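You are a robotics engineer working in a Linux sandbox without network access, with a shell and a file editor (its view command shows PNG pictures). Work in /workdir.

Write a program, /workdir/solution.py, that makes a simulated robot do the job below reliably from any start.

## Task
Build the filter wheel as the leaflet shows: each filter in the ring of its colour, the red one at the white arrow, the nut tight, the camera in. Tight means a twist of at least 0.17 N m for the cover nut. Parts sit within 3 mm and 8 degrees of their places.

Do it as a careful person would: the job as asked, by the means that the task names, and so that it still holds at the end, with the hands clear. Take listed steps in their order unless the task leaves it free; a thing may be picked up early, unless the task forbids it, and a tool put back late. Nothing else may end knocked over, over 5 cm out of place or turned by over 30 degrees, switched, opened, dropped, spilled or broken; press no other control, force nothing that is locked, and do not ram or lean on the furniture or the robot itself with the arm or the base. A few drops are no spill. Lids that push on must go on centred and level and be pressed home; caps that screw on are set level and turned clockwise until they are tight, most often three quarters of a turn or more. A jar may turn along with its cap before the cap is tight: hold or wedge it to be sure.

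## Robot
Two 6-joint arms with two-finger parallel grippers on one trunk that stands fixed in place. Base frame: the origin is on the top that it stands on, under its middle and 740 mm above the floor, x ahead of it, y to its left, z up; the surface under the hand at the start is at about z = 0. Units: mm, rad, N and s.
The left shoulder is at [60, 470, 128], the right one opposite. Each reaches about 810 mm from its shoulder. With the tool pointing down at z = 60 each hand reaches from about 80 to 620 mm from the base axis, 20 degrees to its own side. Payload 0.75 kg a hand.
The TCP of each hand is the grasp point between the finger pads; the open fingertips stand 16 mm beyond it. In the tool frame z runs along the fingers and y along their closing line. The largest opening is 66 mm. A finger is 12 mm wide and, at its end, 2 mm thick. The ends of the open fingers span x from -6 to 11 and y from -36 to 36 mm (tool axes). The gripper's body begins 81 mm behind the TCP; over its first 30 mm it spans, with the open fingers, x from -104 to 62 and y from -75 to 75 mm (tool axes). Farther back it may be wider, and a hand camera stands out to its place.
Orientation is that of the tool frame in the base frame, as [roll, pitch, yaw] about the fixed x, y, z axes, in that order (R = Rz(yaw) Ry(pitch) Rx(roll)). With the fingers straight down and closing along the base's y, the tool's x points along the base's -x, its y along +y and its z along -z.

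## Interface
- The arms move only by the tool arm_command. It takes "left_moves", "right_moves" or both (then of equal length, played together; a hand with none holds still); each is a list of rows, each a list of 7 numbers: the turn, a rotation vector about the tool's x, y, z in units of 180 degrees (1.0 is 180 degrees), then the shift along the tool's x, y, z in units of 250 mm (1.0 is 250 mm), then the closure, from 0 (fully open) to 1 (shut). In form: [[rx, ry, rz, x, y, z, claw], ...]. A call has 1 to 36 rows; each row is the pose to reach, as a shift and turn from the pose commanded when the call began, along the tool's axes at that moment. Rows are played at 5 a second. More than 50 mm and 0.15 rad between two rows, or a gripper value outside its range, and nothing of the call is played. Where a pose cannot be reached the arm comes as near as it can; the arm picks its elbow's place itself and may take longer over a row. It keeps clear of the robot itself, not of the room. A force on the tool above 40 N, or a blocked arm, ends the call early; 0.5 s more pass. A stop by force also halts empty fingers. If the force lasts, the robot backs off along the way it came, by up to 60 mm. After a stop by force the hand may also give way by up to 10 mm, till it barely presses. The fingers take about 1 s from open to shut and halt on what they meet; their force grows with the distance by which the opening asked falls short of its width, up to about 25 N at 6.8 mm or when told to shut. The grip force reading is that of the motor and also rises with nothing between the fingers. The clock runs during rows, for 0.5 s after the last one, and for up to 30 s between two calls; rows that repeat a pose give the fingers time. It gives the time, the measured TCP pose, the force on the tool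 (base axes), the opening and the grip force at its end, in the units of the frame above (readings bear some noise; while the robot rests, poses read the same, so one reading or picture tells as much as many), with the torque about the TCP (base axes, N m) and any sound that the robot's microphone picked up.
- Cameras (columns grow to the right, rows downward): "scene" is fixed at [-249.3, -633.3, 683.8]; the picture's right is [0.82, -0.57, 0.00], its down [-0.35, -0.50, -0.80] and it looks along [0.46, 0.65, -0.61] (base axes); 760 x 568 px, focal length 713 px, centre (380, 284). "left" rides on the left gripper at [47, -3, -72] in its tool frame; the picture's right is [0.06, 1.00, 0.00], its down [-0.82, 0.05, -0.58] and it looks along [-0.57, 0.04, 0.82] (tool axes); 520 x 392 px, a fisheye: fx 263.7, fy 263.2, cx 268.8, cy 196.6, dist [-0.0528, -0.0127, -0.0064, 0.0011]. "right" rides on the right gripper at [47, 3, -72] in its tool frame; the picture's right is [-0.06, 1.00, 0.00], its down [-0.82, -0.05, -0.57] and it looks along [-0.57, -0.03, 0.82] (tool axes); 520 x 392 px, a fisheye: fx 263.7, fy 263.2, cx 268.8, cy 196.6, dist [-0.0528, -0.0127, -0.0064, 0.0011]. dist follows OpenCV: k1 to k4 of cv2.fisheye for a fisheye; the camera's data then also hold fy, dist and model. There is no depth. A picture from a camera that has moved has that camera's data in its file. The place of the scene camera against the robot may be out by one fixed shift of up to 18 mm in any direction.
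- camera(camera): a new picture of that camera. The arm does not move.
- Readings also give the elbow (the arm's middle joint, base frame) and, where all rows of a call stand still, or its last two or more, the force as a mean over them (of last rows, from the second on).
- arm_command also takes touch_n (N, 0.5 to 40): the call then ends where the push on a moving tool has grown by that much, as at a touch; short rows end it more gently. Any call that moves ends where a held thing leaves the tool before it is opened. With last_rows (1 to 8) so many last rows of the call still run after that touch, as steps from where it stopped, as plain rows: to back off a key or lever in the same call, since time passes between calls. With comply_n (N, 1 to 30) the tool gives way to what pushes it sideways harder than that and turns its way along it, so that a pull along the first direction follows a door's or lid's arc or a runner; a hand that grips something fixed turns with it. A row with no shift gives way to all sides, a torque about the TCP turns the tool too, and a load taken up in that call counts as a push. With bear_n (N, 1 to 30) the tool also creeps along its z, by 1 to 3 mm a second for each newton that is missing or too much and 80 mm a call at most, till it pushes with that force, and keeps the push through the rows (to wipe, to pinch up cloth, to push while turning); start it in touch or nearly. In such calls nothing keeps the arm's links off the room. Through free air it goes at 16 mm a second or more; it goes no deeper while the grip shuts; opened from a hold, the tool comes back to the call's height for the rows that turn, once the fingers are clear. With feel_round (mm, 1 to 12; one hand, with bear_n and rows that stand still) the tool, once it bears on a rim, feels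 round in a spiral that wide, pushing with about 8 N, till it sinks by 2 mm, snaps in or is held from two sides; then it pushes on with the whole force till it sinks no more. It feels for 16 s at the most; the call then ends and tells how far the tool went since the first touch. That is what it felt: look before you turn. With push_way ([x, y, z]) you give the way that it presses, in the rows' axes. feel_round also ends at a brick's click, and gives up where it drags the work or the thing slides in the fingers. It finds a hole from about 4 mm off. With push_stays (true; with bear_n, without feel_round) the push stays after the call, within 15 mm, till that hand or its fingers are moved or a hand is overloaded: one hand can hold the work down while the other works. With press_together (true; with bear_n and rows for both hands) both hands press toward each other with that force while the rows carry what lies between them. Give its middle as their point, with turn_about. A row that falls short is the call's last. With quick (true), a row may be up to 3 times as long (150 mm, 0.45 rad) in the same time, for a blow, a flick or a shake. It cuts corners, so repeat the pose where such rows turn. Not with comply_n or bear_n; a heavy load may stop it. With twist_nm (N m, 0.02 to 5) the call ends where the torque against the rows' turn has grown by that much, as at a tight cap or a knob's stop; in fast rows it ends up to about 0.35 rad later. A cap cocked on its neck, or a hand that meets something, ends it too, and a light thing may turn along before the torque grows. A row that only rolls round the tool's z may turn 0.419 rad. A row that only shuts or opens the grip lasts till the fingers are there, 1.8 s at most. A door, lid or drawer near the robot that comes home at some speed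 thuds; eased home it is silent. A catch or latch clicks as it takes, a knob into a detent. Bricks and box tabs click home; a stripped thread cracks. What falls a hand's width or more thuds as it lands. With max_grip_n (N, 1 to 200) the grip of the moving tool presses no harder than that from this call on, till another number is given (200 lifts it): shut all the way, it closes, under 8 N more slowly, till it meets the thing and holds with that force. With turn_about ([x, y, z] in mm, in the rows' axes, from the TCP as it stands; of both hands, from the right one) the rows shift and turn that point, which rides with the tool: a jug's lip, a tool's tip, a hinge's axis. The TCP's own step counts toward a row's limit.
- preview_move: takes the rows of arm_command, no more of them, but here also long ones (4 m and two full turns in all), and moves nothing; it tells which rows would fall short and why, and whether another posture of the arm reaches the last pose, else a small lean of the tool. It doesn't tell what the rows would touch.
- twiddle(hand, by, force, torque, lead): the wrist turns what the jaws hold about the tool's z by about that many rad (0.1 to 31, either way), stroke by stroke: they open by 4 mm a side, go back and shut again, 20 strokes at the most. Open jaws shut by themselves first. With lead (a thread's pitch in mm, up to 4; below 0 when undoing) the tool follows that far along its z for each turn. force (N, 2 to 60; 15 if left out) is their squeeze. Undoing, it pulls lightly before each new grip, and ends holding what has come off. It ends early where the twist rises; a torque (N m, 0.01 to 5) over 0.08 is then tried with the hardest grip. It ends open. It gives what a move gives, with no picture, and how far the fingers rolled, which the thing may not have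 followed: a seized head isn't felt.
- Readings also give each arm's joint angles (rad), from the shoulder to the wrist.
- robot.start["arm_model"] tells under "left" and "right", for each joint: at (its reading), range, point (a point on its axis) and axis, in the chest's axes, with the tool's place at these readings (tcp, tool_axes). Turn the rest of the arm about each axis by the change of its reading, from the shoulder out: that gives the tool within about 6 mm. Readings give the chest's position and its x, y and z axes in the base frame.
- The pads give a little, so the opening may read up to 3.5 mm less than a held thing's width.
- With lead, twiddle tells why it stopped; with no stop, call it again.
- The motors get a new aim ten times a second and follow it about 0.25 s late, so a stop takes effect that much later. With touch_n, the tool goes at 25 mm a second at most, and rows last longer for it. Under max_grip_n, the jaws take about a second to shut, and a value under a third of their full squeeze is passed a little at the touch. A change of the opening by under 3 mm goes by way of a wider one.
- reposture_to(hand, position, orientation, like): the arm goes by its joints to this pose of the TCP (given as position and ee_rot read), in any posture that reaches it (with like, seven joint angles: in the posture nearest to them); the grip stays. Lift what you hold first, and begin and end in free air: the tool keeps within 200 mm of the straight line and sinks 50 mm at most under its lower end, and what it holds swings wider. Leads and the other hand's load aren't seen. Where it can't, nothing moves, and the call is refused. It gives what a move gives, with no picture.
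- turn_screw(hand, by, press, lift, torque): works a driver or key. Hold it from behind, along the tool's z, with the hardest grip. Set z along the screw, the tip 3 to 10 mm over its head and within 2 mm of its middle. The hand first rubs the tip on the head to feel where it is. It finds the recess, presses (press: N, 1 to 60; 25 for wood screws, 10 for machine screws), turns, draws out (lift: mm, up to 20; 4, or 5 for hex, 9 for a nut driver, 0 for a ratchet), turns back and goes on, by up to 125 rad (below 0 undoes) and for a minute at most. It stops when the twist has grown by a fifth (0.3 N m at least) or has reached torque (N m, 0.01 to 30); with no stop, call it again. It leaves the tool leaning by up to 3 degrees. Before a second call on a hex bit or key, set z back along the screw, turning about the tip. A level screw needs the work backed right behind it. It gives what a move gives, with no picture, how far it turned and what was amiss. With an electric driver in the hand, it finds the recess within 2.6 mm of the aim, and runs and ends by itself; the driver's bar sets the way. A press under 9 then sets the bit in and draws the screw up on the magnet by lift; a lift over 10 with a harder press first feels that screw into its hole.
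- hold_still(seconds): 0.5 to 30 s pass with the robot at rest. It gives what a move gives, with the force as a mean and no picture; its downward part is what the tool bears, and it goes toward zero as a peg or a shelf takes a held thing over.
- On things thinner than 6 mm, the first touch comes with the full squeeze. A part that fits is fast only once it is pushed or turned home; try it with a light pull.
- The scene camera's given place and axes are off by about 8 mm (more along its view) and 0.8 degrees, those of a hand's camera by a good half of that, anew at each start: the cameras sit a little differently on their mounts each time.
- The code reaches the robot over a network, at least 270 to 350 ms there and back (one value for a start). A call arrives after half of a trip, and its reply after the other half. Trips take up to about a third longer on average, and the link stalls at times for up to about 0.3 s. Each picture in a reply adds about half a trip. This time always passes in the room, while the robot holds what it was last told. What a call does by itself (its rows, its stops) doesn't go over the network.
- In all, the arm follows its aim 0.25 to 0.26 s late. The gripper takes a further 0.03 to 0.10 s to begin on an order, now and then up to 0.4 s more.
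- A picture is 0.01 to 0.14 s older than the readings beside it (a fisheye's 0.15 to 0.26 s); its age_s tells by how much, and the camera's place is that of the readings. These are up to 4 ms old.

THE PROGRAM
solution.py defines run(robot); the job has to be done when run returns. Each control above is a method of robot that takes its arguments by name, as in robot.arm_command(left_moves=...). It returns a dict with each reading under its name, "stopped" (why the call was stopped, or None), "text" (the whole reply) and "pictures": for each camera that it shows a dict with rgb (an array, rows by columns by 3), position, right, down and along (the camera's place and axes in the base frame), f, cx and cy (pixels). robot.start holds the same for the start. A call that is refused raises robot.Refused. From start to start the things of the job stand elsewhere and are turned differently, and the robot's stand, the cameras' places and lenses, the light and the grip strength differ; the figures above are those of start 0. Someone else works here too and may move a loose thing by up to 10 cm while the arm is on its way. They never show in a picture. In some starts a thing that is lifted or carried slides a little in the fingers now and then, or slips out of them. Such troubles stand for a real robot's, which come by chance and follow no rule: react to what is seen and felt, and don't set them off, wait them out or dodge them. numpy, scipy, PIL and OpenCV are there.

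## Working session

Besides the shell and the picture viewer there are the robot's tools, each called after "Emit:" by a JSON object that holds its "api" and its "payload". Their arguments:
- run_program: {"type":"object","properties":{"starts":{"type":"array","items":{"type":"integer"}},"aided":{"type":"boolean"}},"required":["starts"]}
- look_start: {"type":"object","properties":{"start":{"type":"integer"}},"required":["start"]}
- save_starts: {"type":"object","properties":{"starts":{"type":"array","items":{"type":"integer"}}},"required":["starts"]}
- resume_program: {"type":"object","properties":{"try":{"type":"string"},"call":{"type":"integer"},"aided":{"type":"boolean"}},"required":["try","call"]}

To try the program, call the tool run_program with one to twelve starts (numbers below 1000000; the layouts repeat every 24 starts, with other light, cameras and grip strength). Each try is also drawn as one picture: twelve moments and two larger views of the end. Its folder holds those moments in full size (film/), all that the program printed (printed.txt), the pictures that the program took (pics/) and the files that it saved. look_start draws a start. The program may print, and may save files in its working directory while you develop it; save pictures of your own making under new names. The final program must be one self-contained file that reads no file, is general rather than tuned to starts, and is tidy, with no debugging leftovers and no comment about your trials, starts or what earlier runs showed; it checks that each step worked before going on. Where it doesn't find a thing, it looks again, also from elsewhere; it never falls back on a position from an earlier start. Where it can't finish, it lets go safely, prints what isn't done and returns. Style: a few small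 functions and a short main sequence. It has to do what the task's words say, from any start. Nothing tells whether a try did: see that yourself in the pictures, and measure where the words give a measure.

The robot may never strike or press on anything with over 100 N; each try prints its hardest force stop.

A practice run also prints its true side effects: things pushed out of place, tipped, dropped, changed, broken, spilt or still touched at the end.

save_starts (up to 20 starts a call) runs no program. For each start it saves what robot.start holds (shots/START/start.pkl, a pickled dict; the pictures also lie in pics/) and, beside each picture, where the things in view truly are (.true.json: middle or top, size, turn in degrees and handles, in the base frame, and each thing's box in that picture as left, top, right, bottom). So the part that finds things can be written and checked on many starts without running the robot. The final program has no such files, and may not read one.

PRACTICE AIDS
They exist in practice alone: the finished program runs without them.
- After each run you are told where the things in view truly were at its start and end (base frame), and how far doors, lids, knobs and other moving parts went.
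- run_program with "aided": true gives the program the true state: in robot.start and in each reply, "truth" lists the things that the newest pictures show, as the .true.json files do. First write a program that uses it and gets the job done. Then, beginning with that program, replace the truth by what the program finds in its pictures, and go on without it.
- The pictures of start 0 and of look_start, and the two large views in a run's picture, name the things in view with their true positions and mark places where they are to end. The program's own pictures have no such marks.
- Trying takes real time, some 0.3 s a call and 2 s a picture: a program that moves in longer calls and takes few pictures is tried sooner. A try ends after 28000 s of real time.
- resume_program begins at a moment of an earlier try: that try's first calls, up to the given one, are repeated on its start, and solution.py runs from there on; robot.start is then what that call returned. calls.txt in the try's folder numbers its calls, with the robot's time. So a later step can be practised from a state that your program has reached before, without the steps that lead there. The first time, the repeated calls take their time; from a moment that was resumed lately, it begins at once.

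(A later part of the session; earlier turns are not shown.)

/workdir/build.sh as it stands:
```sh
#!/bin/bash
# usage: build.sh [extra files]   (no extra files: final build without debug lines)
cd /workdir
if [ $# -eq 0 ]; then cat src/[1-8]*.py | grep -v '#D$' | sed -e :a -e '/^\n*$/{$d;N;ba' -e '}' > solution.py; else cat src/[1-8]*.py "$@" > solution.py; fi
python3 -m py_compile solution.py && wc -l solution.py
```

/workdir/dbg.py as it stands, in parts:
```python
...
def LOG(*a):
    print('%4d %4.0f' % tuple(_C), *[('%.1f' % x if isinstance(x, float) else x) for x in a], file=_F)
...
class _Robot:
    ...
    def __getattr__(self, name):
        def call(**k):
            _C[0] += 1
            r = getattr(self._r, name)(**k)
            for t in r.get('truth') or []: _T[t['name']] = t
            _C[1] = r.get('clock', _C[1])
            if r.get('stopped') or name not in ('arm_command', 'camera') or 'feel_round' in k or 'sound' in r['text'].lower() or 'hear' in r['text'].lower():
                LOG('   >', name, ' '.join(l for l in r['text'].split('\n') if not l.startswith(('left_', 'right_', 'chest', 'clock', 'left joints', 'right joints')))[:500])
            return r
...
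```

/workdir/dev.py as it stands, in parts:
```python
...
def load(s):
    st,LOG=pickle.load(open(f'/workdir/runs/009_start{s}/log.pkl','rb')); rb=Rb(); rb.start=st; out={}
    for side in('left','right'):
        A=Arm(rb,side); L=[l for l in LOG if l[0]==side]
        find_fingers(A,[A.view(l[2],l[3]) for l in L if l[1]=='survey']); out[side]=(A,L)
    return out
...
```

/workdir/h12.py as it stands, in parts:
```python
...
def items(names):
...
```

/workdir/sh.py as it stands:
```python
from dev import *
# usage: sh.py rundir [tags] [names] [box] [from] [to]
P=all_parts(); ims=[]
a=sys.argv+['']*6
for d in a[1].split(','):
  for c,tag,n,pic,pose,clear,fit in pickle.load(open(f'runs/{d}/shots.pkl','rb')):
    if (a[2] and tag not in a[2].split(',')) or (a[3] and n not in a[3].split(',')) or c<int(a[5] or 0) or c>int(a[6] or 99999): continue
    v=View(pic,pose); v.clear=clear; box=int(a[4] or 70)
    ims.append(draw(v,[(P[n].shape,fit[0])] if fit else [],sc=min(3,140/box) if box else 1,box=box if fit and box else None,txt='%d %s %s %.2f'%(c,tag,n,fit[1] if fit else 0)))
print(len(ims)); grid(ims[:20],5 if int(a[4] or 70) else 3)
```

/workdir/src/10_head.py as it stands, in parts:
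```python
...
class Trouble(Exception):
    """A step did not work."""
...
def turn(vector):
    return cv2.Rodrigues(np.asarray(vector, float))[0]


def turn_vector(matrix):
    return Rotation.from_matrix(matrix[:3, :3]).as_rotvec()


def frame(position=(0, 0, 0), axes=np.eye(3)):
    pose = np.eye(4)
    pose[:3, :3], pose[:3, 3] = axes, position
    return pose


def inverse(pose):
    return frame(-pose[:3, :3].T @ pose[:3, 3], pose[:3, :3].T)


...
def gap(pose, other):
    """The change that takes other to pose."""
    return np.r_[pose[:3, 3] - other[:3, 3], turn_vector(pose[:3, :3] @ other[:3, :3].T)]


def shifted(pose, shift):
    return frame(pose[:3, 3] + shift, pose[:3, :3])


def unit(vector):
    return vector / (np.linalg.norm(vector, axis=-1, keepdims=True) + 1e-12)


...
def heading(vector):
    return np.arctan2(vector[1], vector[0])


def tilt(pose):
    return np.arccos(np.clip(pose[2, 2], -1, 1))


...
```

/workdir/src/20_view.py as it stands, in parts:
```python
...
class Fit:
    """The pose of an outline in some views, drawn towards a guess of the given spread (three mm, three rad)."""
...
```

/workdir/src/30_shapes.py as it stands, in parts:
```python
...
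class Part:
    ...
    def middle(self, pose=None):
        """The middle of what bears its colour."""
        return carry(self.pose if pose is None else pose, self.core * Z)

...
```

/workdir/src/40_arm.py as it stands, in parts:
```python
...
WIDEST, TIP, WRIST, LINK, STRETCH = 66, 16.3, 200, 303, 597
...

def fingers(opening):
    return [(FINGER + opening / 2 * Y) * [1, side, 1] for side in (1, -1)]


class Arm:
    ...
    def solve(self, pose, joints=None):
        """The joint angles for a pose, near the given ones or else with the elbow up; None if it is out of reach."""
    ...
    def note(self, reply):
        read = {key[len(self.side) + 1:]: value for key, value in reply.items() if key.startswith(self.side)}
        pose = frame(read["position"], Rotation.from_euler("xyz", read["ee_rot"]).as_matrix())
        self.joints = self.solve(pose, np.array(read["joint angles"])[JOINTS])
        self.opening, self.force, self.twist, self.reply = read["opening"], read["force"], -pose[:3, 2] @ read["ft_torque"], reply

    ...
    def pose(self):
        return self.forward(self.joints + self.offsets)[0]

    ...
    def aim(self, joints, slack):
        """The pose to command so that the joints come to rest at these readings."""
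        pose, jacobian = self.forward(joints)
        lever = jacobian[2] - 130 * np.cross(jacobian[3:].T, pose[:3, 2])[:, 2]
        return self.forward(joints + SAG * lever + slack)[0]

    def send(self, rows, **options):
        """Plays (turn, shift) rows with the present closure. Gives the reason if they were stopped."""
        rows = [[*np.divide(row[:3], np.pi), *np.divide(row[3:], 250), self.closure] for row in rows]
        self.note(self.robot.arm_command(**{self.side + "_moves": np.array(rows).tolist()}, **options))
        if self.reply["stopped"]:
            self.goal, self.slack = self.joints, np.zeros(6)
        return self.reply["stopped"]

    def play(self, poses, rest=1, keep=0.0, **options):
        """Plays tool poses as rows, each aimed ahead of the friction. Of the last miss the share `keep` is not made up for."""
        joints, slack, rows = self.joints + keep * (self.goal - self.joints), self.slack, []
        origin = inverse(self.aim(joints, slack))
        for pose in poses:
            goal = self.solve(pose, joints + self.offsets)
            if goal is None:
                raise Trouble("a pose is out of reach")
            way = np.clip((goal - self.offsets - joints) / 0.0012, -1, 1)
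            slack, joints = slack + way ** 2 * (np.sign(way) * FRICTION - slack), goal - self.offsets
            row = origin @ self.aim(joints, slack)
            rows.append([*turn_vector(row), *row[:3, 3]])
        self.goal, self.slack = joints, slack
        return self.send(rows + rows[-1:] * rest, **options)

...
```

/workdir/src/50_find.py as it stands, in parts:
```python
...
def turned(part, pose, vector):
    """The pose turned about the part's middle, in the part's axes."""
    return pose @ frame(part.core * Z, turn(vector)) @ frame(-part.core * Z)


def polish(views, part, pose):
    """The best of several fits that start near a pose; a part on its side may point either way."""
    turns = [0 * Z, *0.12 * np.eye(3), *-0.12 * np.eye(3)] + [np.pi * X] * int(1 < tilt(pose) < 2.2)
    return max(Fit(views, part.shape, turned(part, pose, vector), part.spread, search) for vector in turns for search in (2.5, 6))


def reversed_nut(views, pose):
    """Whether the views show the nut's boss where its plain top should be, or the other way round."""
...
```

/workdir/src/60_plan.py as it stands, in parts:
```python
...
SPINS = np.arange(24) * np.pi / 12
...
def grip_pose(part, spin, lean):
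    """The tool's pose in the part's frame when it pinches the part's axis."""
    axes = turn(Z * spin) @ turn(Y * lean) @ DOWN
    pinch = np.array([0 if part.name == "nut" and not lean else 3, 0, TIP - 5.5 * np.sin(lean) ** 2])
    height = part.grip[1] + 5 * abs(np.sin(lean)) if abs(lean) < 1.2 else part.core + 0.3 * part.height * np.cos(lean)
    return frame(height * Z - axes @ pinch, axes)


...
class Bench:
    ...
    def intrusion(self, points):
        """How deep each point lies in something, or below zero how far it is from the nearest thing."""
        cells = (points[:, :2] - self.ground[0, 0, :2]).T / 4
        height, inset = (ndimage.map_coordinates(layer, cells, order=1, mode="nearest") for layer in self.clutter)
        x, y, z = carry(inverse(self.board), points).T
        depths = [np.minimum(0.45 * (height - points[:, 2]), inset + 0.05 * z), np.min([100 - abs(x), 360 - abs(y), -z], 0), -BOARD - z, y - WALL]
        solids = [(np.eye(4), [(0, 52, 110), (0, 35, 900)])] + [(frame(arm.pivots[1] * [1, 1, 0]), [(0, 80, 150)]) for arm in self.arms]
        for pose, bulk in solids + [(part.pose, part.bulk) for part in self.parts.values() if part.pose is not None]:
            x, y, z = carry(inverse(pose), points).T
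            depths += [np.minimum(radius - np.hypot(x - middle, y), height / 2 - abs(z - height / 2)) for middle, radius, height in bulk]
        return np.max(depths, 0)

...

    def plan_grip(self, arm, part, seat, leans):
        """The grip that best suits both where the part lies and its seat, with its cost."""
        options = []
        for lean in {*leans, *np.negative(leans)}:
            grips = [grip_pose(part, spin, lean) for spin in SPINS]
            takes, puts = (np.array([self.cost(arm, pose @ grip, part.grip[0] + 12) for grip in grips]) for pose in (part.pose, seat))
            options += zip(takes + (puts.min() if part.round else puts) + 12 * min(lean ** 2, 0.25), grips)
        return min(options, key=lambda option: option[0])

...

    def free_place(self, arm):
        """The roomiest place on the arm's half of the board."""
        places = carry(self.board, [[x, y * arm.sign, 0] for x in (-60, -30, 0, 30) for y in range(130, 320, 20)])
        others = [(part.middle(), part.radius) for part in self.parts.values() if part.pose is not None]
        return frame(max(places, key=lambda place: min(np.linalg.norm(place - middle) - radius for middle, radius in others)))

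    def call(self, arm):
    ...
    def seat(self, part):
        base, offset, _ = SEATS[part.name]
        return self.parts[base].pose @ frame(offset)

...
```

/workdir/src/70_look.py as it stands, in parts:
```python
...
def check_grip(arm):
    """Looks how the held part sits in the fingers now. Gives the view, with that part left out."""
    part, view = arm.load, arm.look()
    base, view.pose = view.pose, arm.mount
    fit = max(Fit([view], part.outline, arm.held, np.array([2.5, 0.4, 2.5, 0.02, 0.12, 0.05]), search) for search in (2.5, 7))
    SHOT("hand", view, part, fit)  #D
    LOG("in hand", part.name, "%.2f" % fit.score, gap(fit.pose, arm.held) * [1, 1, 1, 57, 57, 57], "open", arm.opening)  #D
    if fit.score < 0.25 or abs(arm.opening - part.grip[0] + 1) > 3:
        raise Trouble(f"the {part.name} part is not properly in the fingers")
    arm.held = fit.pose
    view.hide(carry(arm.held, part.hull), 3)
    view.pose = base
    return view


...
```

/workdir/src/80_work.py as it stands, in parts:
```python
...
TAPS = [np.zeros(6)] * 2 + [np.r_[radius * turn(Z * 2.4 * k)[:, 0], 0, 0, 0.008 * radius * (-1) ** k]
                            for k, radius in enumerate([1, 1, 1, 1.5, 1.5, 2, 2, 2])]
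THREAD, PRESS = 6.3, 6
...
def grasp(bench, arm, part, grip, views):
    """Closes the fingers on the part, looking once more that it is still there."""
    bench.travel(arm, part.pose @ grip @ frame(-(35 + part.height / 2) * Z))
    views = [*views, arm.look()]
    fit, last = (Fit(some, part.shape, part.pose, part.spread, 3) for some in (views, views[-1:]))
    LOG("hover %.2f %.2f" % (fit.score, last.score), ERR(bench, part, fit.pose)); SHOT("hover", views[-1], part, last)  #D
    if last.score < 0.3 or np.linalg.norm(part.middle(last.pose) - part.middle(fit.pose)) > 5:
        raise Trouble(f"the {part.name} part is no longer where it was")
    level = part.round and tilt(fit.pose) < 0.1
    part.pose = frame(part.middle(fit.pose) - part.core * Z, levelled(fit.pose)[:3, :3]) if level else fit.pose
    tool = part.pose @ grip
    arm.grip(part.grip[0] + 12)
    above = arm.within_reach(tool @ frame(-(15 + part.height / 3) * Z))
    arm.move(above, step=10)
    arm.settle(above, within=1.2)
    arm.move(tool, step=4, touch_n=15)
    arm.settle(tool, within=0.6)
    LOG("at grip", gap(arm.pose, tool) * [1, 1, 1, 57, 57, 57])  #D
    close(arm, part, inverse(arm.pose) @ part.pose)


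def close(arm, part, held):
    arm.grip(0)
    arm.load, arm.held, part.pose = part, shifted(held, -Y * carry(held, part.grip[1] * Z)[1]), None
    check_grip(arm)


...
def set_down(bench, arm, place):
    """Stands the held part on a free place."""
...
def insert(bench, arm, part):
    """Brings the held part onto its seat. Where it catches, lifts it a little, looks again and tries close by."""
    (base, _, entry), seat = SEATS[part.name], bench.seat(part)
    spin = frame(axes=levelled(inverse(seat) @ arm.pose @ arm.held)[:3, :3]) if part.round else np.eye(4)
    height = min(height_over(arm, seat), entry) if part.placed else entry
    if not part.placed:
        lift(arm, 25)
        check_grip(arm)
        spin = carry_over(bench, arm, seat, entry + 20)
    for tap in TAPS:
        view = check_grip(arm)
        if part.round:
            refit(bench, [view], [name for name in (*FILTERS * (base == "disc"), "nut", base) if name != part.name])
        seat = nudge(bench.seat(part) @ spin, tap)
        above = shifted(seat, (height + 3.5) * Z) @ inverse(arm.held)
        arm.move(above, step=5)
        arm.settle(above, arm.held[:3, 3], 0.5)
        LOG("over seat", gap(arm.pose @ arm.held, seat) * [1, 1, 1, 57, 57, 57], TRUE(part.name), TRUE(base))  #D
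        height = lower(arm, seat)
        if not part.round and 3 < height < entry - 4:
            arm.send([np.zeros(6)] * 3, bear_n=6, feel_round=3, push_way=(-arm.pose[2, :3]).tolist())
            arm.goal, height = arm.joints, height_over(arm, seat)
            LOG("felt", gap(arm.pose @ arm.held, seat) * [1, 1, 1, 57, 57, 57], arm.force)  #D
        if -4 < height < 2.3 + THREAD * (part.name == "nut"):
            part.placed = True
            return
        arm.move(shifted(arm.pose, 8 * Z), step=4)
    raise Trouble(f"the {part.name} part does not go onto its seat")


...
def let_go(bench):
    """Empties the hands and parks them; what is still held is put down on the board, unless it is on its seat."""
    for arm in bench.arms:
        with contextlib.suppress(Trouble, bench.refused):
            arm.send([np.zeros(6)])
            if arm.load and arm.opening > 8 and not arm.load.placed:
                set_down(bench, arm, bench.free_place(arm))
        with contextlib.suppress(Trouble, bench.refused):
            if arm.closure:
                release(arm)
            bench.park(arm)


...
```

```bash
cd /workdir && python3 - <<'E'
import pickle,glob,collections,re
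o=pickle.load(open(sorted(glob.glob('runs/*/probe.pkl'))[-1],'rb'))
C=collections.Counter(re.sub(r'[-\d.]+(, [\d]+)*','#',x[-1])[:400] for x in o)
for k,v in C.items(): print(v,k)
E
sed -n 412,430p runs/024_start15/log.txt | cut -c1-140; sed -n 316,335p runs/024_start7/log.txt | cut -c1-160; python3 sh.py 024_start15,024_start7,024_start5,021_start16,021_start7,021_start15 hand camera 130
```

```text
108 right hand would fall short: row # (row #: the arm would meet the robot's body; short by # mm and # rad; no clear posture reaches the last pose from here)
2 right hand would fall short: row # (row #: joint # at its end (# is at the shoulder); short by # mm and # rad; no clear posture reaches the last pose from here)
39 left hand would fall short: row # (row #: the arm would meet the robot's body; short by # mm and # rad; no clear posture reaches the last pose from here)
1 left hand would fall short: row # (row #: joint # at its end (# is at the shoulder); short by # mm and # rad; no clear posture reaches the last pose from here)
 721 1265 ===== camera 1
 725 1273 find camera [ 422.4 -281.6   14.7] 0.48 err [ 3.8  2.7 -1.2] tilt 92.8/90 2 | err [ 4.   2.7 -1.5] tilt 93.0/90 | err [15.8  4.  -
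 725 1273 cost 364.3 lean 25.8 None
 725 1273 cost 210.7 lean 55.0 [ 199.1 -349.1    8.3]
 725 1273 cost 24.3 lean 108.9 [ 176.8 -323.4   26.8]
 727 1281 hover 0.33 0.51 err [1.9 2.8 0.9] tilt 93.0/90
 739 1299 at grip [-1.3 -0.5  1.7  0.5  0.2  0.1]
 741 1301 in hand camera 0.13 [-0.7  0.  -1.1 -0.1 -1.2 -1.3] open 36.0
 741 1301 TROUBLE the camera part is not properly in the fingers
 748 1316    > arm_command the right forearm leant on something, up to 8 N stops so far: 1, the hardest at 47 N stopped in row 6 (right hand
 750 1320    > arm_command the right forearm leant on something, up to 47 N stops so far: 2, the hardest at 47 N stopped in row 5 (right han
 750 1320 ===== camera 2
 752 1324    > arm_command the right forearm leant on something, up to 55 N hardest press of base, trunk or arm so far: 54 N stops so far: 3
 752 1324 TROUBLE the right hand was stopped in row 5 (right hand): the arm was blocked (forearm on something outside); the commanded pose i
 755 1327    > arm_command the right forearm leant on something, up to 46 N hardest press of base, trunk or arm so far: 54 N stops so far: 4
 755 1327 ===== camera 3
 755 1327 no clear way
 755 1327 detour 170
 762 1344 find camera [ 206.8 -352.   102. ] 0.26 err [ 2.1  0.7 54.6] tilt 2.3/0 0 | err [ 4.4 -3.  -0. ] tilt 1.8/0
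 580 1087   review nut [ 1.6  0.8 -0.4] tilt 7.7 yaw 0.0 ([267.0, -38.0, 63.0], -147.0, 0, [56.0, 71.0])
 580 1087   review cover [ 1.   2.2 -0.1] tilt 0.1 yaw 0.6 ([277.0, -38.0, 41.0], -90.0, 0, [25.0, 56.0])
 580 1087   housing ([266.0, -38.0, 39.0], -91.0, 0, [9.0, 68.0])
 580 1087 ===== camera 1
 584 1096 find camera [ 430.7 -425.6   13.6] 0.62 err [ 3.3  1.6 -0.6] tilt 89.6/90 2 | err [ 3.3  1.4 -1.5] tilt 89.7/90 | err [ 4.9  1.3 -3.6] tilt 89.0/90
 584 1096 cost 263.7 lean 25.8 None
 584 1096 cost 134.9 lean 64.2 [ 213.9 -329.8    7.4]
 584 1096 cost 3.9 lean 90.0 [ 191.  -304.6   25.9]
 586 1104 hover 0.56 0.60 err [ 3.8  1.7 -1.5] tilt 89.8/90
 596 1120 at grip [ 0.2 -0.5  0.6 -0.3 -0.4 -0. ]
 598 1121 in hand camera 0.24 [-0.4 -0.3  2.   0.  -0.2  1.3] open 35.5
 598 1121 TROUBLE the camera part is not properly in the fingers
 606 1138 in hand camera 0.32 [ 0.6 -0.2 -1.   0.   2.3  1.2] open 35.5
 607 1140    > arm_command head pan, tilt: [-0.012, 1.11] stops so far: 1, the hardest at 48 N stopped in row 4 (right hand): the force on the tool passed its l
 613 1155 ===== camera 2
 617 1164   refit nut 0.79 [-1.5 -0.3  1.7  1.6  5.   0.4]
 617 1164   refit cover 0.78 [ 0.  -0.2  0.5 -0.1  0.3  0.2]
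 617 1164   review nut [-0.1  0.6  0.7] tilt 4.8 yaw 0.0 ([267.0, -38.0, 63.0], -147.0, 0, [56.0, 71.0])
 617 1164   review cover [ 0.  -0.2  0.5] tilt 0.3 yaw 0.2 ([277.0, -38.0, 41.0], -90.0, 0, [25.0, 56.0])
 617 1164   housing ([266.0, -38.0, 39.0], -91.0, 0, [9.0, 68.0])
14
```

View /workdir/v/a.png

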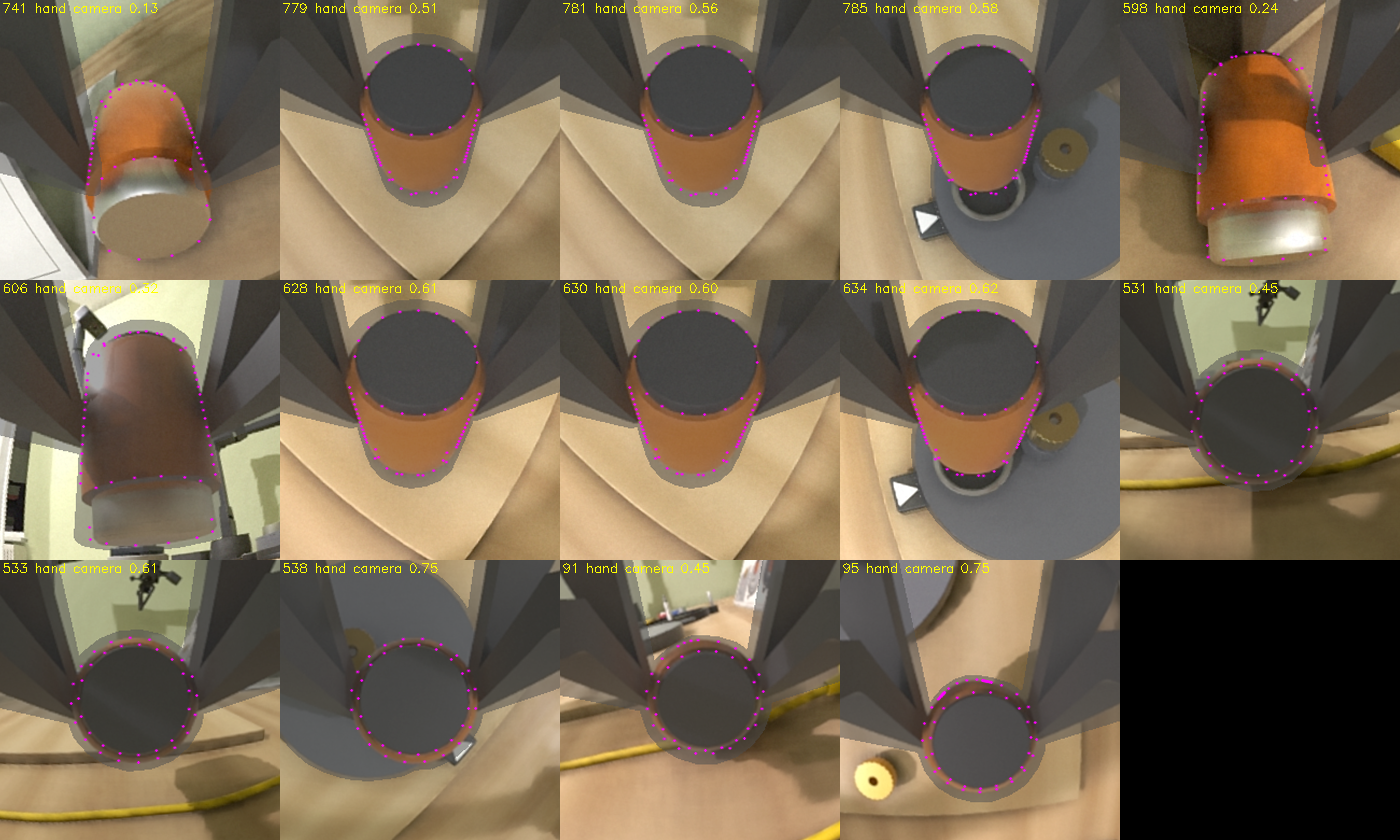

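```bash
cd /workdir && cat > ins.py <<'E'
import sys,re
for d in sys.argv[1:]:
    L=open(d+'/log.txt').read().split('\n'); cur=None; out=[]
    for i,l in enumerate(L):
        t=l[10:].strip()
        if t.startswith('====='): cur=t.split()[1]; out.append('\n  '+cur+':')
        if t.startswith('down') and not L[i+1][10:].strip().startswith('down'):
            v=[float(x) for x in re.findall(r'-?\d+\.\d*',t)]; out.append('%.1f(%.0f)'%(v[3],v[9]))
        if t.startswith('felt'): out.append('f%.1f'%float(re.findall(r'-?\d+\.\d*',t)[2]))
        if t.startswith('UNSEATED'): out.append('U-'+t.split()[1])
        if t.startswith('TROUBLE'): out.append('T')
    print(d,re.sub(r'\n  ',' | ',' '.join(out)))
E
python3 ins.py runs/022* runs/024*; grep -h "review \(red\|yel\|gre\|blu\|pur\)" runs/022*/log.txt runs/024*/log.txt | python3 -c "
import sys,re,numpy as np
R=np.array([[float(x) for x in re.findall(r'-?\d+\.\d*',l[10:])[:8]] for l in sys.stdin if '([' in l])
ok=R[:,7]<=25.5
print(ok.sum(),np.percentile(np.hypot(R[ok,0],R[ok,1]),[50,90,99,100]),np.percentile(R[ok,2],[0,1,10,50,90,99,100]),np.percentile(R[ok,3],[50,90,99,100]));print(R[~ok])"
```

```text
runs/022_start1  | disc: -0.1(9)  | purple: -0.2(10)  | blue: -1.0(11)  | green: 0.6(9)  | yellow: -0.2(7)  | red: 2.6(6) 2.1(6) U-red  | red: 0.4(8)  | cover: 0.2(9)  | nut: 5.7(8)  | camera: 0.0(8)
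runs/022_start2  | disc: -0.5(8)  | purple: -0.4(8)  | blue: -0.1(7)  | green: -0.2(11)  | yellow: -0.4(10)  | red: 0.0(7)  | cover: 0.4(8)  | nut: 6.4(10)  | camera: -0.1(9)
runs/022_start3  | disc: -0.3(10)  | purple: 0.8(9)  | blue: -0.7(10)  | green: 0.0(8)  | yellow: 1.0(7)  | red: -0.3(10)  | cover: 0.9(8)  | nut: 1.5(8)  | nut: 5.7(11) T  | nut: U-nut  | camera: 1.5(7)
runs/024_start12  | disc: T  | disc: 0.2(8)  | purple: 0.4(7)  | blue: 0.7(7)  | green: 4.9(7) 3.2(5) 2.9(8) 3.5(6) 2.1(7) U-green  | green: 3.9(6) 0.6(6) U-disc  | disc: -0.1(9)  | yellow: -1.0(7)  | red: -0.3(6)  | cover: 0.4(10)  | nut: T  | nut: T  | nut: T  | nut: T  | nut: -0.0(10)  | nut: T  | nut: -3.7(6)  | camera: -0.7(9)
runs/024_start15  | disc: 51.2(8) 51.1(7) 51.0(8) 51.0(8) 50.9(8) 21.5(8) f0.3  | purple: 0.8(7)  | blue: -0.3(9)  | green: 3.4(7) 4.4(8) 0.9(7)  | yellow: 4.1(7) 0.3(6) U-green  | green: 1.1(9) U-green  | green: 2.7(8) 2.8(7) 0.2(7)  | red: 4.9(6) 4.3(9) 0.8(10)  | cover: 0.4(7)  | nut: 11.3(7) 11.2(7) 5.4(10)  | camera: T  | camera: T  | camera: -0.2(7)
runs/024_start5  | disc: 0.6(9)  | purple: -0.2(7)  | blue: -0.5(11)  | green: -0.5(11)  | yellow: -0.7(11)  | red: 0.3(6)  | cover: 0.2(7)  | nut: 6.2(5)  | camera: -1.9(7)
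runs/024_start7  | disc: 0.7(9)  | purple: 0.4(11)  | blue: 0.6(7)  | green: 3.0(8) 3.8(8) 3.8(6) 0.4(6)  | yellow: 0.4(7)  | red: 0.1(8)  | cover: 0.3(10)  | nut: 1.6(14)  | nut: 6.3(6)  | camera: T  | camera: -0.5(6)
156 [0.50495098 1.07002377 1.65355219 1.84390889] [-1.6  -1.5  -1.1  -0.3   0.2   1.58  2.7 ] [0.8   1.9   2.845 3.5  ]
[[ -0.6  -1.4   1.6   8.4   0.  222.   59.   27. ]
 [  1.8  -0.6   1.3   8.7   0.  300.  -15.   27. ]
 [  1.1   1.9   1.1  10.8   0.  301.  -65.   27. ]]
```

```bash
cd /workdir && export OMP_NUM_THREADS=1 && python3 - <<'E'
def sub(p,a,b):
    p='src/'+p; s=open(p).read(); assert s.count(a)==1,(p,a,s.count(a)); open(p,'w').write(s.replace(a,b))
sub('50_find.py','''    return max(Fit(views, part.shape, turned(part, pose, vector), part.spread, search) for vector in turns for search in (2.5, 6))
''','''    fit = max(Fit(views, part.shape, turned(part, pose, vector), part.spread, search) for vector in turns for search in (2.5, 6))
    if part.name == "nut" and reversed_nut(views, fit.pose):
        LOG("NUT REVERSED")  #D
        return Fit(views, part.shape, turned(part, fit.pose, np.pi * X), part.spread, 2.5)
    return fit
''')
sub('40_arm.py','''    def send(self, rows, **options):
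        """Plays (turn, shift) rows with the present closure. Gives the reason if they were stopped."""
        rows = [[*np.divide(row[:3], np.pi), *np.divide(row[3:], 250), self.closure] for row in rows]
        self.note(self.robot.arm_command(**{self.side + "_moves": np.array(rows).tolist()}, **options))
''','''    def moves(self, rows, closure):
        return {self.side + "_moves": np.c_[np.divide(rows, [np.pi] * 3 + [250] * 3), [closure] * len(rows)].tolist()}

    def reaches(self, pose, opening):
        """Whether the hand can go to a pose, and a little nearer to the shoulder, without meeting the robot itself."""
        goal = self.solve(shifted(pose, 3 * unit((self.pivots[1] - pose[:3, 3]) * [1, 1, 0])))
        origin = inverse(self.aim(self.joints, self.slack))
        rows = [row_of(origin @ self.aim(joints, 0)) for joints in np.linspace(self.joints, goal - self.offsets, 20)]
        return f"{len(rows)} (row" not in self.robot.preview_move(**self.moves(rows, 1 - opening / WIDEST))["text"]

    def send(self, rows, **options):
        """Plays (turn, shift) rows with the present closure. Gives the reason if they were stopped."""
        self.note(self.robot.arm_command(**self.moves(rows, self.closure), **options))
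''')
sub('40_arm.py','''            row = origin @ self.aim(joints, slack)
            rows.append([*turn_vector(row), *row[:3, 3]])
''','''            rows.append(row_of(origin @ self.aim(joints, slack)))
''')
sub('40_arm.py','''def fingers(opening):''','''def row_of(change):
    return [*turn_vector(change), *change[:3, 3]]


def fingers(opening):''')
sub('60_plan.py',"[(0, 80, 150)])","[(0, 80, 150), (0, 105, 20)])")
s=open('src/60_plan.py').read(); a=s.index('    def plan_grip'); b=s.index('    def free_place')
s=s[:a]+'''    def grips(self, arm, part, place, leans):
        """Grips with their costs, by how they suit both where the part lies and the place it goes to; the best first."""
        options = []
        for lean in {*leans, *np.negative(leans)}:
            grips = [grip_pose(part, spin, lean) for spin in SPINS]
            takes, puts = (np.array([self.cost(arm, pose @ grip, part.grip[0] + 12) for grip in grips]) for pose in (part.pose, place))
            options += zip(takes + (puts.min() if part.round else puts) + 12 * min(lean ** 2, 0.25), grips)
        return sorted(options, key=lambda option: option[0])

    def plan(self, arm, part):
        """A grip and where to go with it: the part's seat (None), else a free place to stand it on, else one to lay it on."""
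        for place, leans, limit in ((None, [0] if part.name == "nut" else [0, 0.15, 0.3, 0.45], 45),
                                    (self.free_place(arm, part), [*np.arange(0, 0.6, 0.16), *np.arange(0.64, 1.15, 0.08)], 70),
                                    (self.free_place(arm, part, lying=True), [1.57, 1.75, 1.9, 2.05, 2.2, 2.36], 70)):
            for cost, grip in self.grips(arm, part, self.seat(part) if place is None else place, leans):
                if cost > limit: LOG("cost", cost); break  #D
                if cost < limit and arm.reaches(part.pose @ grip, part.grip[0] + 12):
                    LOG("cost", cost, "lean", np.degrees(np.pi - tilt(grip)), None if place is None else place[:3, 3])  #D
                    return grip, place
                LOG("  short", cost, "lean", np.degrees(np.pi - tilt(grip)))  #D
        raise Trouble(f"there is no room to grip the {part.name} part")

'''+s[b:]
open('src/60_plan.py','w').write(s)
sub('60_plan.py','''    def free_place(self, arm):
        """The roomiest place on the arm's half of the board."""
''','''    def free_place(self, arm, part, lying=False):
        """The part's pose on the roomiest place of the arm's half of the board: upright, or lying across the arm."""
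''')
sub('60_plan.py','''        others = [(part.middle(), part.radius) for part in self.parts.values() if part.pose is not None]
        return frame(max(places, key=lambda place: min(np.linalg.norm(place - middle) - radius for middle, radius in others)))
''','''        others = [(other.middle(), other.radius) for other in self.parts.values() if other.pose is not None]
        place = max(places, key=lambda place: min(np.linalg.norm(place - middle) - radius for middle, radius in others))
        across = turn(Z * heading(place - arm.pivots[1])) @ turn(X * np.pi / 2)
        return frame(place + part.radius * Z - part.core * across[:, 2], across) if lying else frame(place)
''')
sub('80_work.py',"set_down(bench, arm, bench.free_place(arm))","set_down(bench, arm, bench.free_place(arm, arm.load, lying=tilt(arm.held) < 1.9))")
sub('70_look.py',"    if fit.score < 0.25 or abs(","    seen_well = tilt(arm.held) > 2.5  # The fingers hide most of a part that is held aslant.\n    if fit.score < 0.25 * seen_well or abs(")
sub('80_work.py','''    close(arm, part, inverse(arm.pose) @ part.pose)
''','''    if np.linalg.norm(gap(arm.pose, tool)[:3]) > 5:
        raise Trouble(f"the hand does not get to the {part.name} part")
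    close(arm, part, inverse(arm.pose) @ part.pose)
''')
sub('80_work.py',"    for tap in TAPS:\n","    for count, tap in enumerate(TAPS):\n")
sub('80_work.py','''height < 2.3 + THREAD * (part.name == "nut"):''','''height < {"nut": THREAD + 2.3, "camera": 2.3}.get(part.name, 1.6 + 0.1 * count):''')
sub('dbg.py' if False else '80_work.py','TAPS = ','TAPS = ')
E
sed -i "s/name not in ('arm_command', 'camera')/name not in ('arm_command', 'camera', 'preview_move')/" dbg.py; ./build.sh dbg.py
```

```text
1282 solution.py
```

Emit:
{"api": "run_program", "payload": {"starts": [12,15,7,48,52,54,56,57], "aided": true}}

```text
start 12: the program ran to its end; ended at 1751 s after 925 calls; force stops 0; side effects: none; picture: runs/028_start12/film.png
truly, at the start (base frame, mm): filter disc middle [285.0, 178.0, 20.0], turned -40.0 degrees; red filter middle [190.0, 377.0, 12.0], turned -54.0 degrees; yellow filter middle [193.0, 245.0, 15.0], turned -90.0 degrees; green filter middle [487.0, 281.0, 6.0], turned -52.0 degrees; blue filter middle [253.0, 288.0, 15.0], turned -90.0 degrees; purple filter middle [307.0, 349.0, 15.0], turned 83.0 degrees; wheel cover middle [192.0, -164.0, 25.0], turned -178.0 degrees; planet camera middle [293.0, -331.0, 39.0], turned -115.0 degrees; cover nut middle [219.0, -364.0, 12.0], turned 3.0 degrees; filter wheel leaflet middle [494.0, 12.0, 133.0], turned -89.0 degrees; wheel housing middle [264.0, 10.0, 39.0], turned -90.0 degrees; filter wheel board middle [265.0, 10.0, 5.0], turned -90.0 degrees; yellow plug middle [378.0, -416.0, 7.0], turned -90.0 degrees
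truly, at the end (base frame, mm): filter disc middle [265.0, 11.0, 28.0], turned -90.0 degrees; red filter middle [223.0, 11.0, 25.0], turned -26.0 degrees; green filter middle [300.0, -14.0, 25.0], turned 36.0 degrees; blue filter middle [299.0, 36.0, 25.0], turned -152.0 degrees; purple filter middle [252.0, 51.0, 25.0], turned 55.0 degrees; wheel cover middle [232.0, -96.0, 36.0], turned -127.0 degrees; planet camera middle [293.0, -331.0, 39.0], turned -115.0 degrees; cover nut middle [219.0, -364.0, 12.0], turned 3.0 degrees; yellow plug middle [378.0, -480.0, 7.0], turned -90.0 degrees; yellow plug middle [378.0, -416.0, 7.0], turned -90.0 degrees; red plug middle [376.0, -541.0, 7.0], turned -90.0 degrees; yellow lead middle [263.0, -448.0, 3.0]; red plug middle [376.0, -605.0, 7.0], turned -90.0 degrees; red lead middle [263.0, -573.0, 3.0]; green plug middle [378.0, -666.0, 7.0], turned -90.0 degrees; wiring chart middle [634.0, -760.0, 133.0], turned -90.0 degrees
Trying again: the right hand was stopped in row 8 (right hand): the held thing left the tool; the commanded pose is now the measured one
Trying again: the yellow part is nowhere to be seen
Trying again: the yellow part is nowhere to be seen
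Trying again: the yellow part is nowhere to be seen
Trying again: the yellow part is nowhere to be seen
Trying again: the yellow part is nowhere to be seen
Trying again: the yellow part is nowhere to be seen
Trying again: the yellow part is nowhere to be seen
Trying again: the yellow part is nowhere to be seen
Not done: yellow, cover, nut, camera

start 15: the program ran to its end; ended at 1189 s after 658 calls; force stops 0; side effects: none; picture: runs/028_start15/film.png
truly, at the start (base frame, mm): filter disc middle [285.0, 128.0, 20.0], turned -40.0 degrees; red filter middle [269.0, 400.0, 6.0], turned -73.0 degrees; yellow filter middle [193.0, 195.0, 15.0], turned -90.0 degrees; green filter middle [308.0, 271.0, 15.0], turned -21.0 degrees; blue filter middle [253.0, 238.0, 15.0], turned -90.0 degrees; purple filter middle [440.0, 223.0, 6.0], turned -171.0 degrees; wheel cover middle [269.0, -218.0, 25.0], turned -90.0 degrees; planet camera middle [418.0, -281.0, 19.0], turned 93.0 degrees; cover nut middle [225.0, -348.0, 17.0], turned 164.0 degrees; filter wheel leaflet middle [488.0, -36.0, 133.0], turned -90.0 degrees; wheel housing middle [265.0, -40.0, 39.0], turned -90.0 degrees; filter wheel board middle [265.0, -40.0, 5.0], turned -90.0 degrees; yellow plug middle [378.0, -466.0, 7.0], turned -90.0 degrees; yellow lead middle [263.0, -498.0, 3.0]
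truly, at the end (base frame, mm): filter disc middle [266.0, -40.0, 28.0], turned -90.0 degrees; red filter middle [223.0, -41.0, 25.0], turned -167.0 degrees; yellow filter middle [253.0, -81.0, 25.0], turned -103.0 degrees; green filter middle [300.0, -65.0, 25.0], turned -41.0 degrees; blue filter middle [299.0, -16.0, 25.0], turned -14.0 degrees; purple filter middle [252.0, 0.0, 25.0], turned 129.0 degrees; wheel cover middle [275.0, -39.0, 41.0], turned -90.0 degrees; planet camera middle [224.0, -39.0, 74.0], turned -97.0 degrees; cover nut middle [265.0, -40.0, 63.0], turned 173.0 degrees; yellow plug middle [378.0, -466.0, 7.0], turned -90.0 degrees; yellow plug middle [378.0, -530.0, 7.0], turned -90.0 degrees; red plug middle [376.0, -591.0, 7.0], turned -90.0 degrees; yellow lead middle [263.0, -498.0, 3.0]; red plug middle [376.0, -655.0, 7.0], turned -90.0 degrees; red lead middle [263.0, -623.0, 3.0]; green plug middle [378.0, -716.0, 7.0], turned -90.0 degrees
The filter wheel is built.

start 7: the program ran to its end; ended at 1456 s after 816 calls; force stops 0; side effects: none; picture: runs/028_start7/film.png
truly, at the start (base frame, mm): filter disc middle [285.0, 127.0, 20.0], turned -40.0 degrees; red filter middle [140.0, 365.0, 6.0], turned 89.0 degrees; yellow filter middle [91.0, 165.0, 6.0], turned -31.0 degrees; green filter middle [370.0, 249.0, 13.0], turned -20.0 degrees; blue filter middle [256.0, 257.0, 15.0], turned -73.0 degrees; purple filter middle [314.0, 369.0, 6.0], turned 162.0 degrees; wheel cover middle [123.0, -235.0, 21.0], turned 8.0 degrees; planet camera middle [416.0, -423.0, 19.0], turned 43.0 degrees; cover nut middle [205.0, -414.0, 13.0], turned 1.0 degrees; filter wheel leaflet middle [504.0, -33.0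, 133.0], turned -95.0 degrees; wheel housing middle [265.0, -40.0, 39.0], turned -90.0 degrees; filter wheel board middle [265.0, -40.0, 5.0], turned -90.0 degrees; yellow plug middle [377.0, -466.0, 7.0], turned -92.0 degrees
truly, at the end (base frame, mm): filter disc middle [266.0, -40.0, 28.0], turned -91.0 degrees; red filter middle [223.0, -39.0, 25.0], turned 140.0 degrees; yellow filter middle [252.0, -80.0, 25.0], turned -26.0 degrees; green filter middle [299.0, -65.0, 25.0], turned -15.0 degrees; blue filter middle [300.0, -16.0, 25.0], turned -145.0 degrees; purple filter middle [254.0, 0.0, 25.0], turned 84.0 degrees; wheel cover middle [275.0, -40.0, 41.0], turned -90.0 degrees; planet camera middle [223.0, -39.0, 74.0], turned 55.0 degrees; cover nut middle [265.0, -40.0, 63.0], turned -13.0 degrees; yellow plug middle [377.0, -466.0, 7.0], turned -92.0 degrees; yellow plug middle [377.0, -530.0, 7.0], turned -90.0 degrees; yellow lead middle [263.0, -498.0, 3.0]; red plug middle [376.0, -591.0, 7.0], turned -90.0 degrees; red lead middle [263.0, -623.0, 3.0]; red plug middle [376.0, -655.0, 7.0], turned -90.0 degrees; green plug middle [378.0, -716.0, 7.0], turned -90.0 degrees
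The filter wheel is built.

start 48: the program ran to its end; ended at 1100 s after 614 calls; force stops 0; side effects: none; picture: runs/028_start48/film.png
truly, at the start (base frame, mm): filter disc middle [285.0, 127.0, 20.0], turned -40.0 degrees; red filter middle [124.0, 262.0, 6.0], turned 177.0 degrees; yellow filter middle [119.0, 167.0, 6.0], turned 88.0 degrees; green filter middle [360.0, 268.0, 15.0], turned -133.0 degrees; blue filter middle [253.0, 238.0, 15.0], turned -90.0 degrees; purple filter middle [247.0, 302.0, 15.0], turned -180.0 degrees; wheel cover middle [76.0, -185.0, 16.0], turned -175.0 degrees; planet camera middle [321.0, -373.0, 39.0], turned 65.0 degrees; cover nut middle [209.0, -367.0, 17.0], turned -139.0 degrees; wheel housing middle [265.0, -40.0, 39.0], turned -90.0 degrees; filter wheel leaflet middle [504.0, -57.0, 133.0], turned -95.0 degrees; filter wheel board middle [265.0, -40.0, 5.0], turned -90.0 degrees; yellow plug middle [377.0, -466.0, 7.0], turned -90.0 degrees; yellow lead middle [263.0, -498.0, 3.0]
truly, at the end (base frame, mm): filter disc middle [267.0, -38.0, 28.0], turned -90.0 degrees; red filter middle [224.0, -39.0, 25.0], turned 136.0 degrees; yellow filter middle [253.0, -79.0, 25.0], turned 89.0 degrees; green filter middle [300.0, -64.0, 25.0], turned -169.0 degrees; blue filter middle [300.0, -15.0, 25.0], turned 137.0 degrees; purple filter middle [253.0, 1.0, 25.0], turned 150.0 degrees; wheel cover middle [275.0, -38.0, 41.0], turned -90.0 degrees; planet camera middle [223.0, -37.0, 74.0], turned 112.0 degrees; cover nut middle [266.0, -38.0, 63.0], turned -133.0 degrees; yellow plug middle [377.0, -466.0, 7.0], turned -90.0 degrees; yellow plug middle [377.0, -530.0, 7.0], turned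 -90.0 degrees; yellow lead middle [263.0, -498.0, 3.0]; red plug middle [376.0, -591.0, 7.0], turned -90.0 degrees; red plug middle [376.0, -655.0, 7.0], turned -90.0 degrees; red lead middle [263.0, -623.0, 3.0]; green plug middle [378.0, -716.0, 7.0], turned -90.0 degrees
Trying again: the purple part is no longer where it was
The filter wheel is built.

start 52: the program ran to its end; ended at 1110 s after 594 calls; force stops 0; side effects: none; picture: runs/028_start52/film.png
truly, at the start (base frame, mm): filter disc middle [285.0, 127.0, 20.0], turned -40.0 degrees; red filter middle [186.0, 275.0, 15.0], turned -169.0 degrees; yellow filter middle [193.0, 195.0, 15.0], turned -90.0 degrees; green filter middle [438.0, 284.0, 6.0], turned -111.0 degrees; blue filter middle [253.0, 238.0, 15.0], turned -90.0 degrees; purple filter middle [176.0, 366.0, 6.0], turned 32.0 degrees; wheel cover middle [269.0, -218.0, 25.0], turned -90.0 degrees; planet camera middle [486.0, -368.0, 30.0], turned -22.0 degrees; cover nut middle [226.0, -371.0, 17.0], turned -76.0 degrees; filter wheel leaflet middle [497.0, -90.0, 133.0], turned -89.0 degrees; wheel housing middle [264.0, -40.0, 39.0], turned -90.0 degrees; filter wheel board middle [265.0, -40.0, 5.0], turned -90.0 degrees; yellow plug middle [377.0, -466.0, 7.0], turned -90.0 degrees; yellow lead middle [263.0, -498.0, 3.0]; yellow plug middle [377.0, -530.0, 7.0], turned -90.0 degrees; red plug middle [376.0, -591.0, 7.0], turned -90.0 degrees
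truly, at the end (base frame, mm): filter disc middle [267.0, -34.0, 28.0], turned -91.0 degrees; red filter middle [225.0, -34.0, 25.0], turned -106.0 degrees; yellow filter middle [253.0, -74.0, 25.0], turned -118.0 degrees; green filter middle [300.0, -59.0, 25.0], turned 35.0 degrees; blue filter middle [301.0, -10.0, 25.0], turned -52.0 degrees; purple filter middle [254.0, 6.0, 25.0], turned -130.0 degrees; wheel cover middle [276.0, -33.0, 41.0], turned -91.0 degrees; planet camera middle [224.0, -32.0, 74.0], turned 135.0 degrees; cover nut middle [267.0, -33.0, 63.0], turned -116.0 degrees; yellow plug middle [377.0, -466.0, 7.0], turned -90.0 degrees; yellow plug middle [377.0, -530.0, 7.0], turned -90.0 degrees; yellow lead middle [263.0, -498.0, 3.0]; red plug middle [376.0, -591.0, 7.0], turned -90.0 degrees; red plug middle [376.0, -655.0, 7.0], turned -90.0 degrees; red lead middle [263.0, -623.0, 3.0]; green plug middle [378.0, -716.0, 7.0], turned -90.0 degrees
Trying again: the green part is no longer where it was
The filter wheel is built.

start 54: the program ran to its end; ended at 2184 s after 1010 calls; force stops 0; side effects: none; picture: runs/028_start54/film.png
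truly, at the start (base frame, mm): filter disc middle [285.0, 178.0, 20.0], turned -40.0 degrees; red filter middle [181.0, 368.0, 15.0], turned 127.0 degrees; yellow filter middle [111.0, 280.0, 6.0], turned -53.0 degrees; green filter middle [320.0, 290.0, 15.0], turned -90.0 degrees; blue filter middle [253.0, 288.0, 15.0], turned -90.0 degrees; purple filter middle [189.0, 438.0, 6.0], turned 59.0 degrees; wheel cover middle [148.0, -216.0, 23.0], turned -51.0 degrees; planet camera middle [302.0, -341.0, 39.0], turned -14.0 degrees; cover nut middle [224.0, -382.0, 8.0], turned 112.0 degrees; filter wheel leaflet middle [506.0, 8.0, 133.0], turned -93.0 degrees; wheel housing middle [264.0, 10.0, 39.0], turned -90.0 degrees; filter wheel board middle [265.0, 10.0, 5.0], turned -90.0 degrees; yellow plug middle [378.0, -416.0, 7.0], turned -90.0 degrees; yellow lead middle [263.0, -448.0, 3.0]
truly, at the end (base frame, mm): wheel cover middle [276.0, 13.0, 41.0], turned -90.0 degrees; planet camera middle [303.0, -340.0, 39.0], turned -14.0 degrees; cover nut middle [266.0, 12.0, 63.0], turned -173.0 degrees; yellow plug middle [378.0, -480.0, 7.0], turned -90.0 degrees; yellow plug middle [378.0, -416.0, 7.0], turned -90.0 degrees; red plug middle [376.0, -541.0, 7.0], turned -90.0 degrees; yellow lead middle [263.0, -448.0, 3.0]; red plug middle [376.0, -605.0, 7.0], turned -90.0 degrees; red lead middle [263.0, -573.0, 3.0]; green plug middle [378.0, -666.0, 7.0], turned -90.0 degrees; wiring chart middle [634.0, -760.0, 133.0], turned -90.0 degrees
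Trying again: the nut is not under the hand
Trying again: the nut part is nowhere to be seen
Trying again: the nut part is nowhere to be seen
Trying again: the nut part is nowhere to be seen
Trying again: the nut part is nowhere to be seen
Trying again: the right hand was stopped in row 6 (right hand): the force on the tool changed by as much as was asked; the commanded pose now lies on the row's line, as far along as the tool got
Trying again: the nut part is nowhere to be seen
Trying again: the nut part is nowhere to be seen
Trying again: the nut part is nowhere to be seen
Not done: nut, camera

start 56: the program ran to its end; ended at 1159 s after 641 calls; force stops 0; side effects: none; picture: runs/028_start56/film.png
truly, at the start (base frame, mm): filter disc middle [285.0, 227.0, 20.0], turned -40.0 degrees; red filter middle [250.0, 461.0, 6.0], turned -179.0 degrees; yellow filter middle [193.0, 295.0, 15.0], turned -90.0 degrees; green filter middle [302.0, 351.0, 15.0], turned 101.0 degrees; blue filter middle [253.0, 338.0, 15.0], turned -90.0 degrees; purple filter middle [434.0, 399.0, 6.0], turned -46.0 degrees; wheel cover middle [163.0, -213.0, 25.0], turned 83.0 degrees; planet camera middle [424.0, -237.0, 30.0], turned 158.0 degrees; cover nut middle [151.0, -329.0, 8.0], turned 84.0 degrees; wheel housing middle [264.0, 60.0, 39.0], turned -90.0 degrees; filter wheel board middle [265.0, 60.0, 5.0], turned -90.0 degrees; filter wheel leaflet middle [502.0, 49.0, 133.0], turned -88.0 degrees; yellow plug middle [377.0, -366.0, 7.0], turned -90.0 degrees; yellow lead middle [263.0, -398.0, 3.0]
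truly, at the end (base frame, mm): filter disc middle [267.0, 61.0, 28.0], turned -90.0 degrees; red filter middle [224.0, 62.0, 25.0], turned -22.0 degrees; yellow filter middle [254.0, 21.0, 25.0], turned -101.0 degrees; green filter middle [300.0, 36.0, 25.0], turned -53.0 degrees; blue filter middle [300.0, 86.0, 25.0], turned -70.0 degrees; purple filter middle [253.0, 101.0, 25.0], turned -138.0 degrees; wheel cover middle [275.0, 61.0, 41.0], turned -89.0 degrees; planet camera middle [224.0, 61.0, 74.0], turned 171.0 degrees; cover nut middle [266.0, 62.0, 63.0], turned -135.0 degrees; red plug middle [376.0, -491.0, 7.0], turned -90.0 degrees; yellow plug middle [377.0, -430.0, 7.0], turned -90.0 degrees; red plug middle [376.0, -555.0, 7.0], turned -90.0 degrees; yellow plug middle [377.0, -366.0, 7.0], turned -90.0 degrees; red lead middle [263.0, -523.0, 3.0]; yellow lead middle [263.0, -398.0, 3.0]; green plug middle [378.0, -616.0, 7.0], turned -90.0 degrees
The filter wheel is built.

start 57: the program ran to its end; ended at 1078 s after 600 calls; force stops 0; side effects: none; picture: runs/028_start57/film.png
truly, at the start (base frame, mm): filter disc middle [217.0, 188.0, 20.0], turned 5.0 degrees; red filter middle [158.0, 320.0, 12.0], turned -35.0 degrees; yellow filter middle [93.0, 150.0, 6.0], turned 7.0 degrees; green filter middle [320.0, 290.0, 15.0], turned -90.0 degrees; blue filter middle [253.0, 288.0, 15.0], turned -90.0 degrees; purple filter middle [278.0, 466.0, 6.0], turned 53.0 degrees; wheel cover middle [269.0, -168.0, 25.0], turned -90.0 degrees; planet camera middle [293.0, -380.0, 30.0], turned 168.0 degrees; cover nut middle [227.0, -333.0, 17.0], turned -148.0 degrees; wheel housing middle [264.0, 10.0, 39.0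], turned -90.0 degrees; filter wheel leaflet middle [509.0, 19.0, 133.0], turned -89.0 degrees; filter wheel board middle [265.0, 10.0, 5.0], turned -90.0 degrees; yellow plug middle [377.0, -416.0, 7.0], turned -90.0 degrees; yellow lead middle [263.0, -448.0, 3.0]; yellow plug middle [377.0, -480.0, 7.0], turned -90.0 degrees
truly, at the end (base frame, mm): filter disc middle [267.0, 13.0, 28.0], turned -90.0 degrees; red filter middle [224.0, 13.0, 25.0], turned 20.0 degrees; yellow filter middle [253.0, -27.0, 25.0], turned -98.0 degrees; green filter middle [300.0, -12.0, 25.0], turned 128.0 degrees; blue filter middle [301.0, 37.0, 25.0], turned -170.0 degrees; purple filter middle [253.0, 53.0, 25.0], turned -15.0 degrees; wheel cover middle [276.0, 14.0, 41.0], turned -90.0 degrees; planet camera middle [225.0, 15.0, 74.0], turned -172.0 degrees; cover nut middle [266.0, 13.0, 63.0], turned -68.0 degrees; yellow plug middle [377.0, -480.0, 7.0], turned -90.0 degrees; yellow plug middle [377.0, -416.0, 7.0], turned -90.0 degrees; red plug middle [376.0, -541.0, 7.0], turned -90.0 degrees; yellow lead middle [263.0, -448.0, 3.0]; red plug middle [376.0, -605.0, 7.0], turned -90.0 degrees; red lead middle [263.0, -573.0, 3.0]; green plug middle [378.0, -666.0, 7.0], turned -90.0 degrees
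The filter wheel is built.
```

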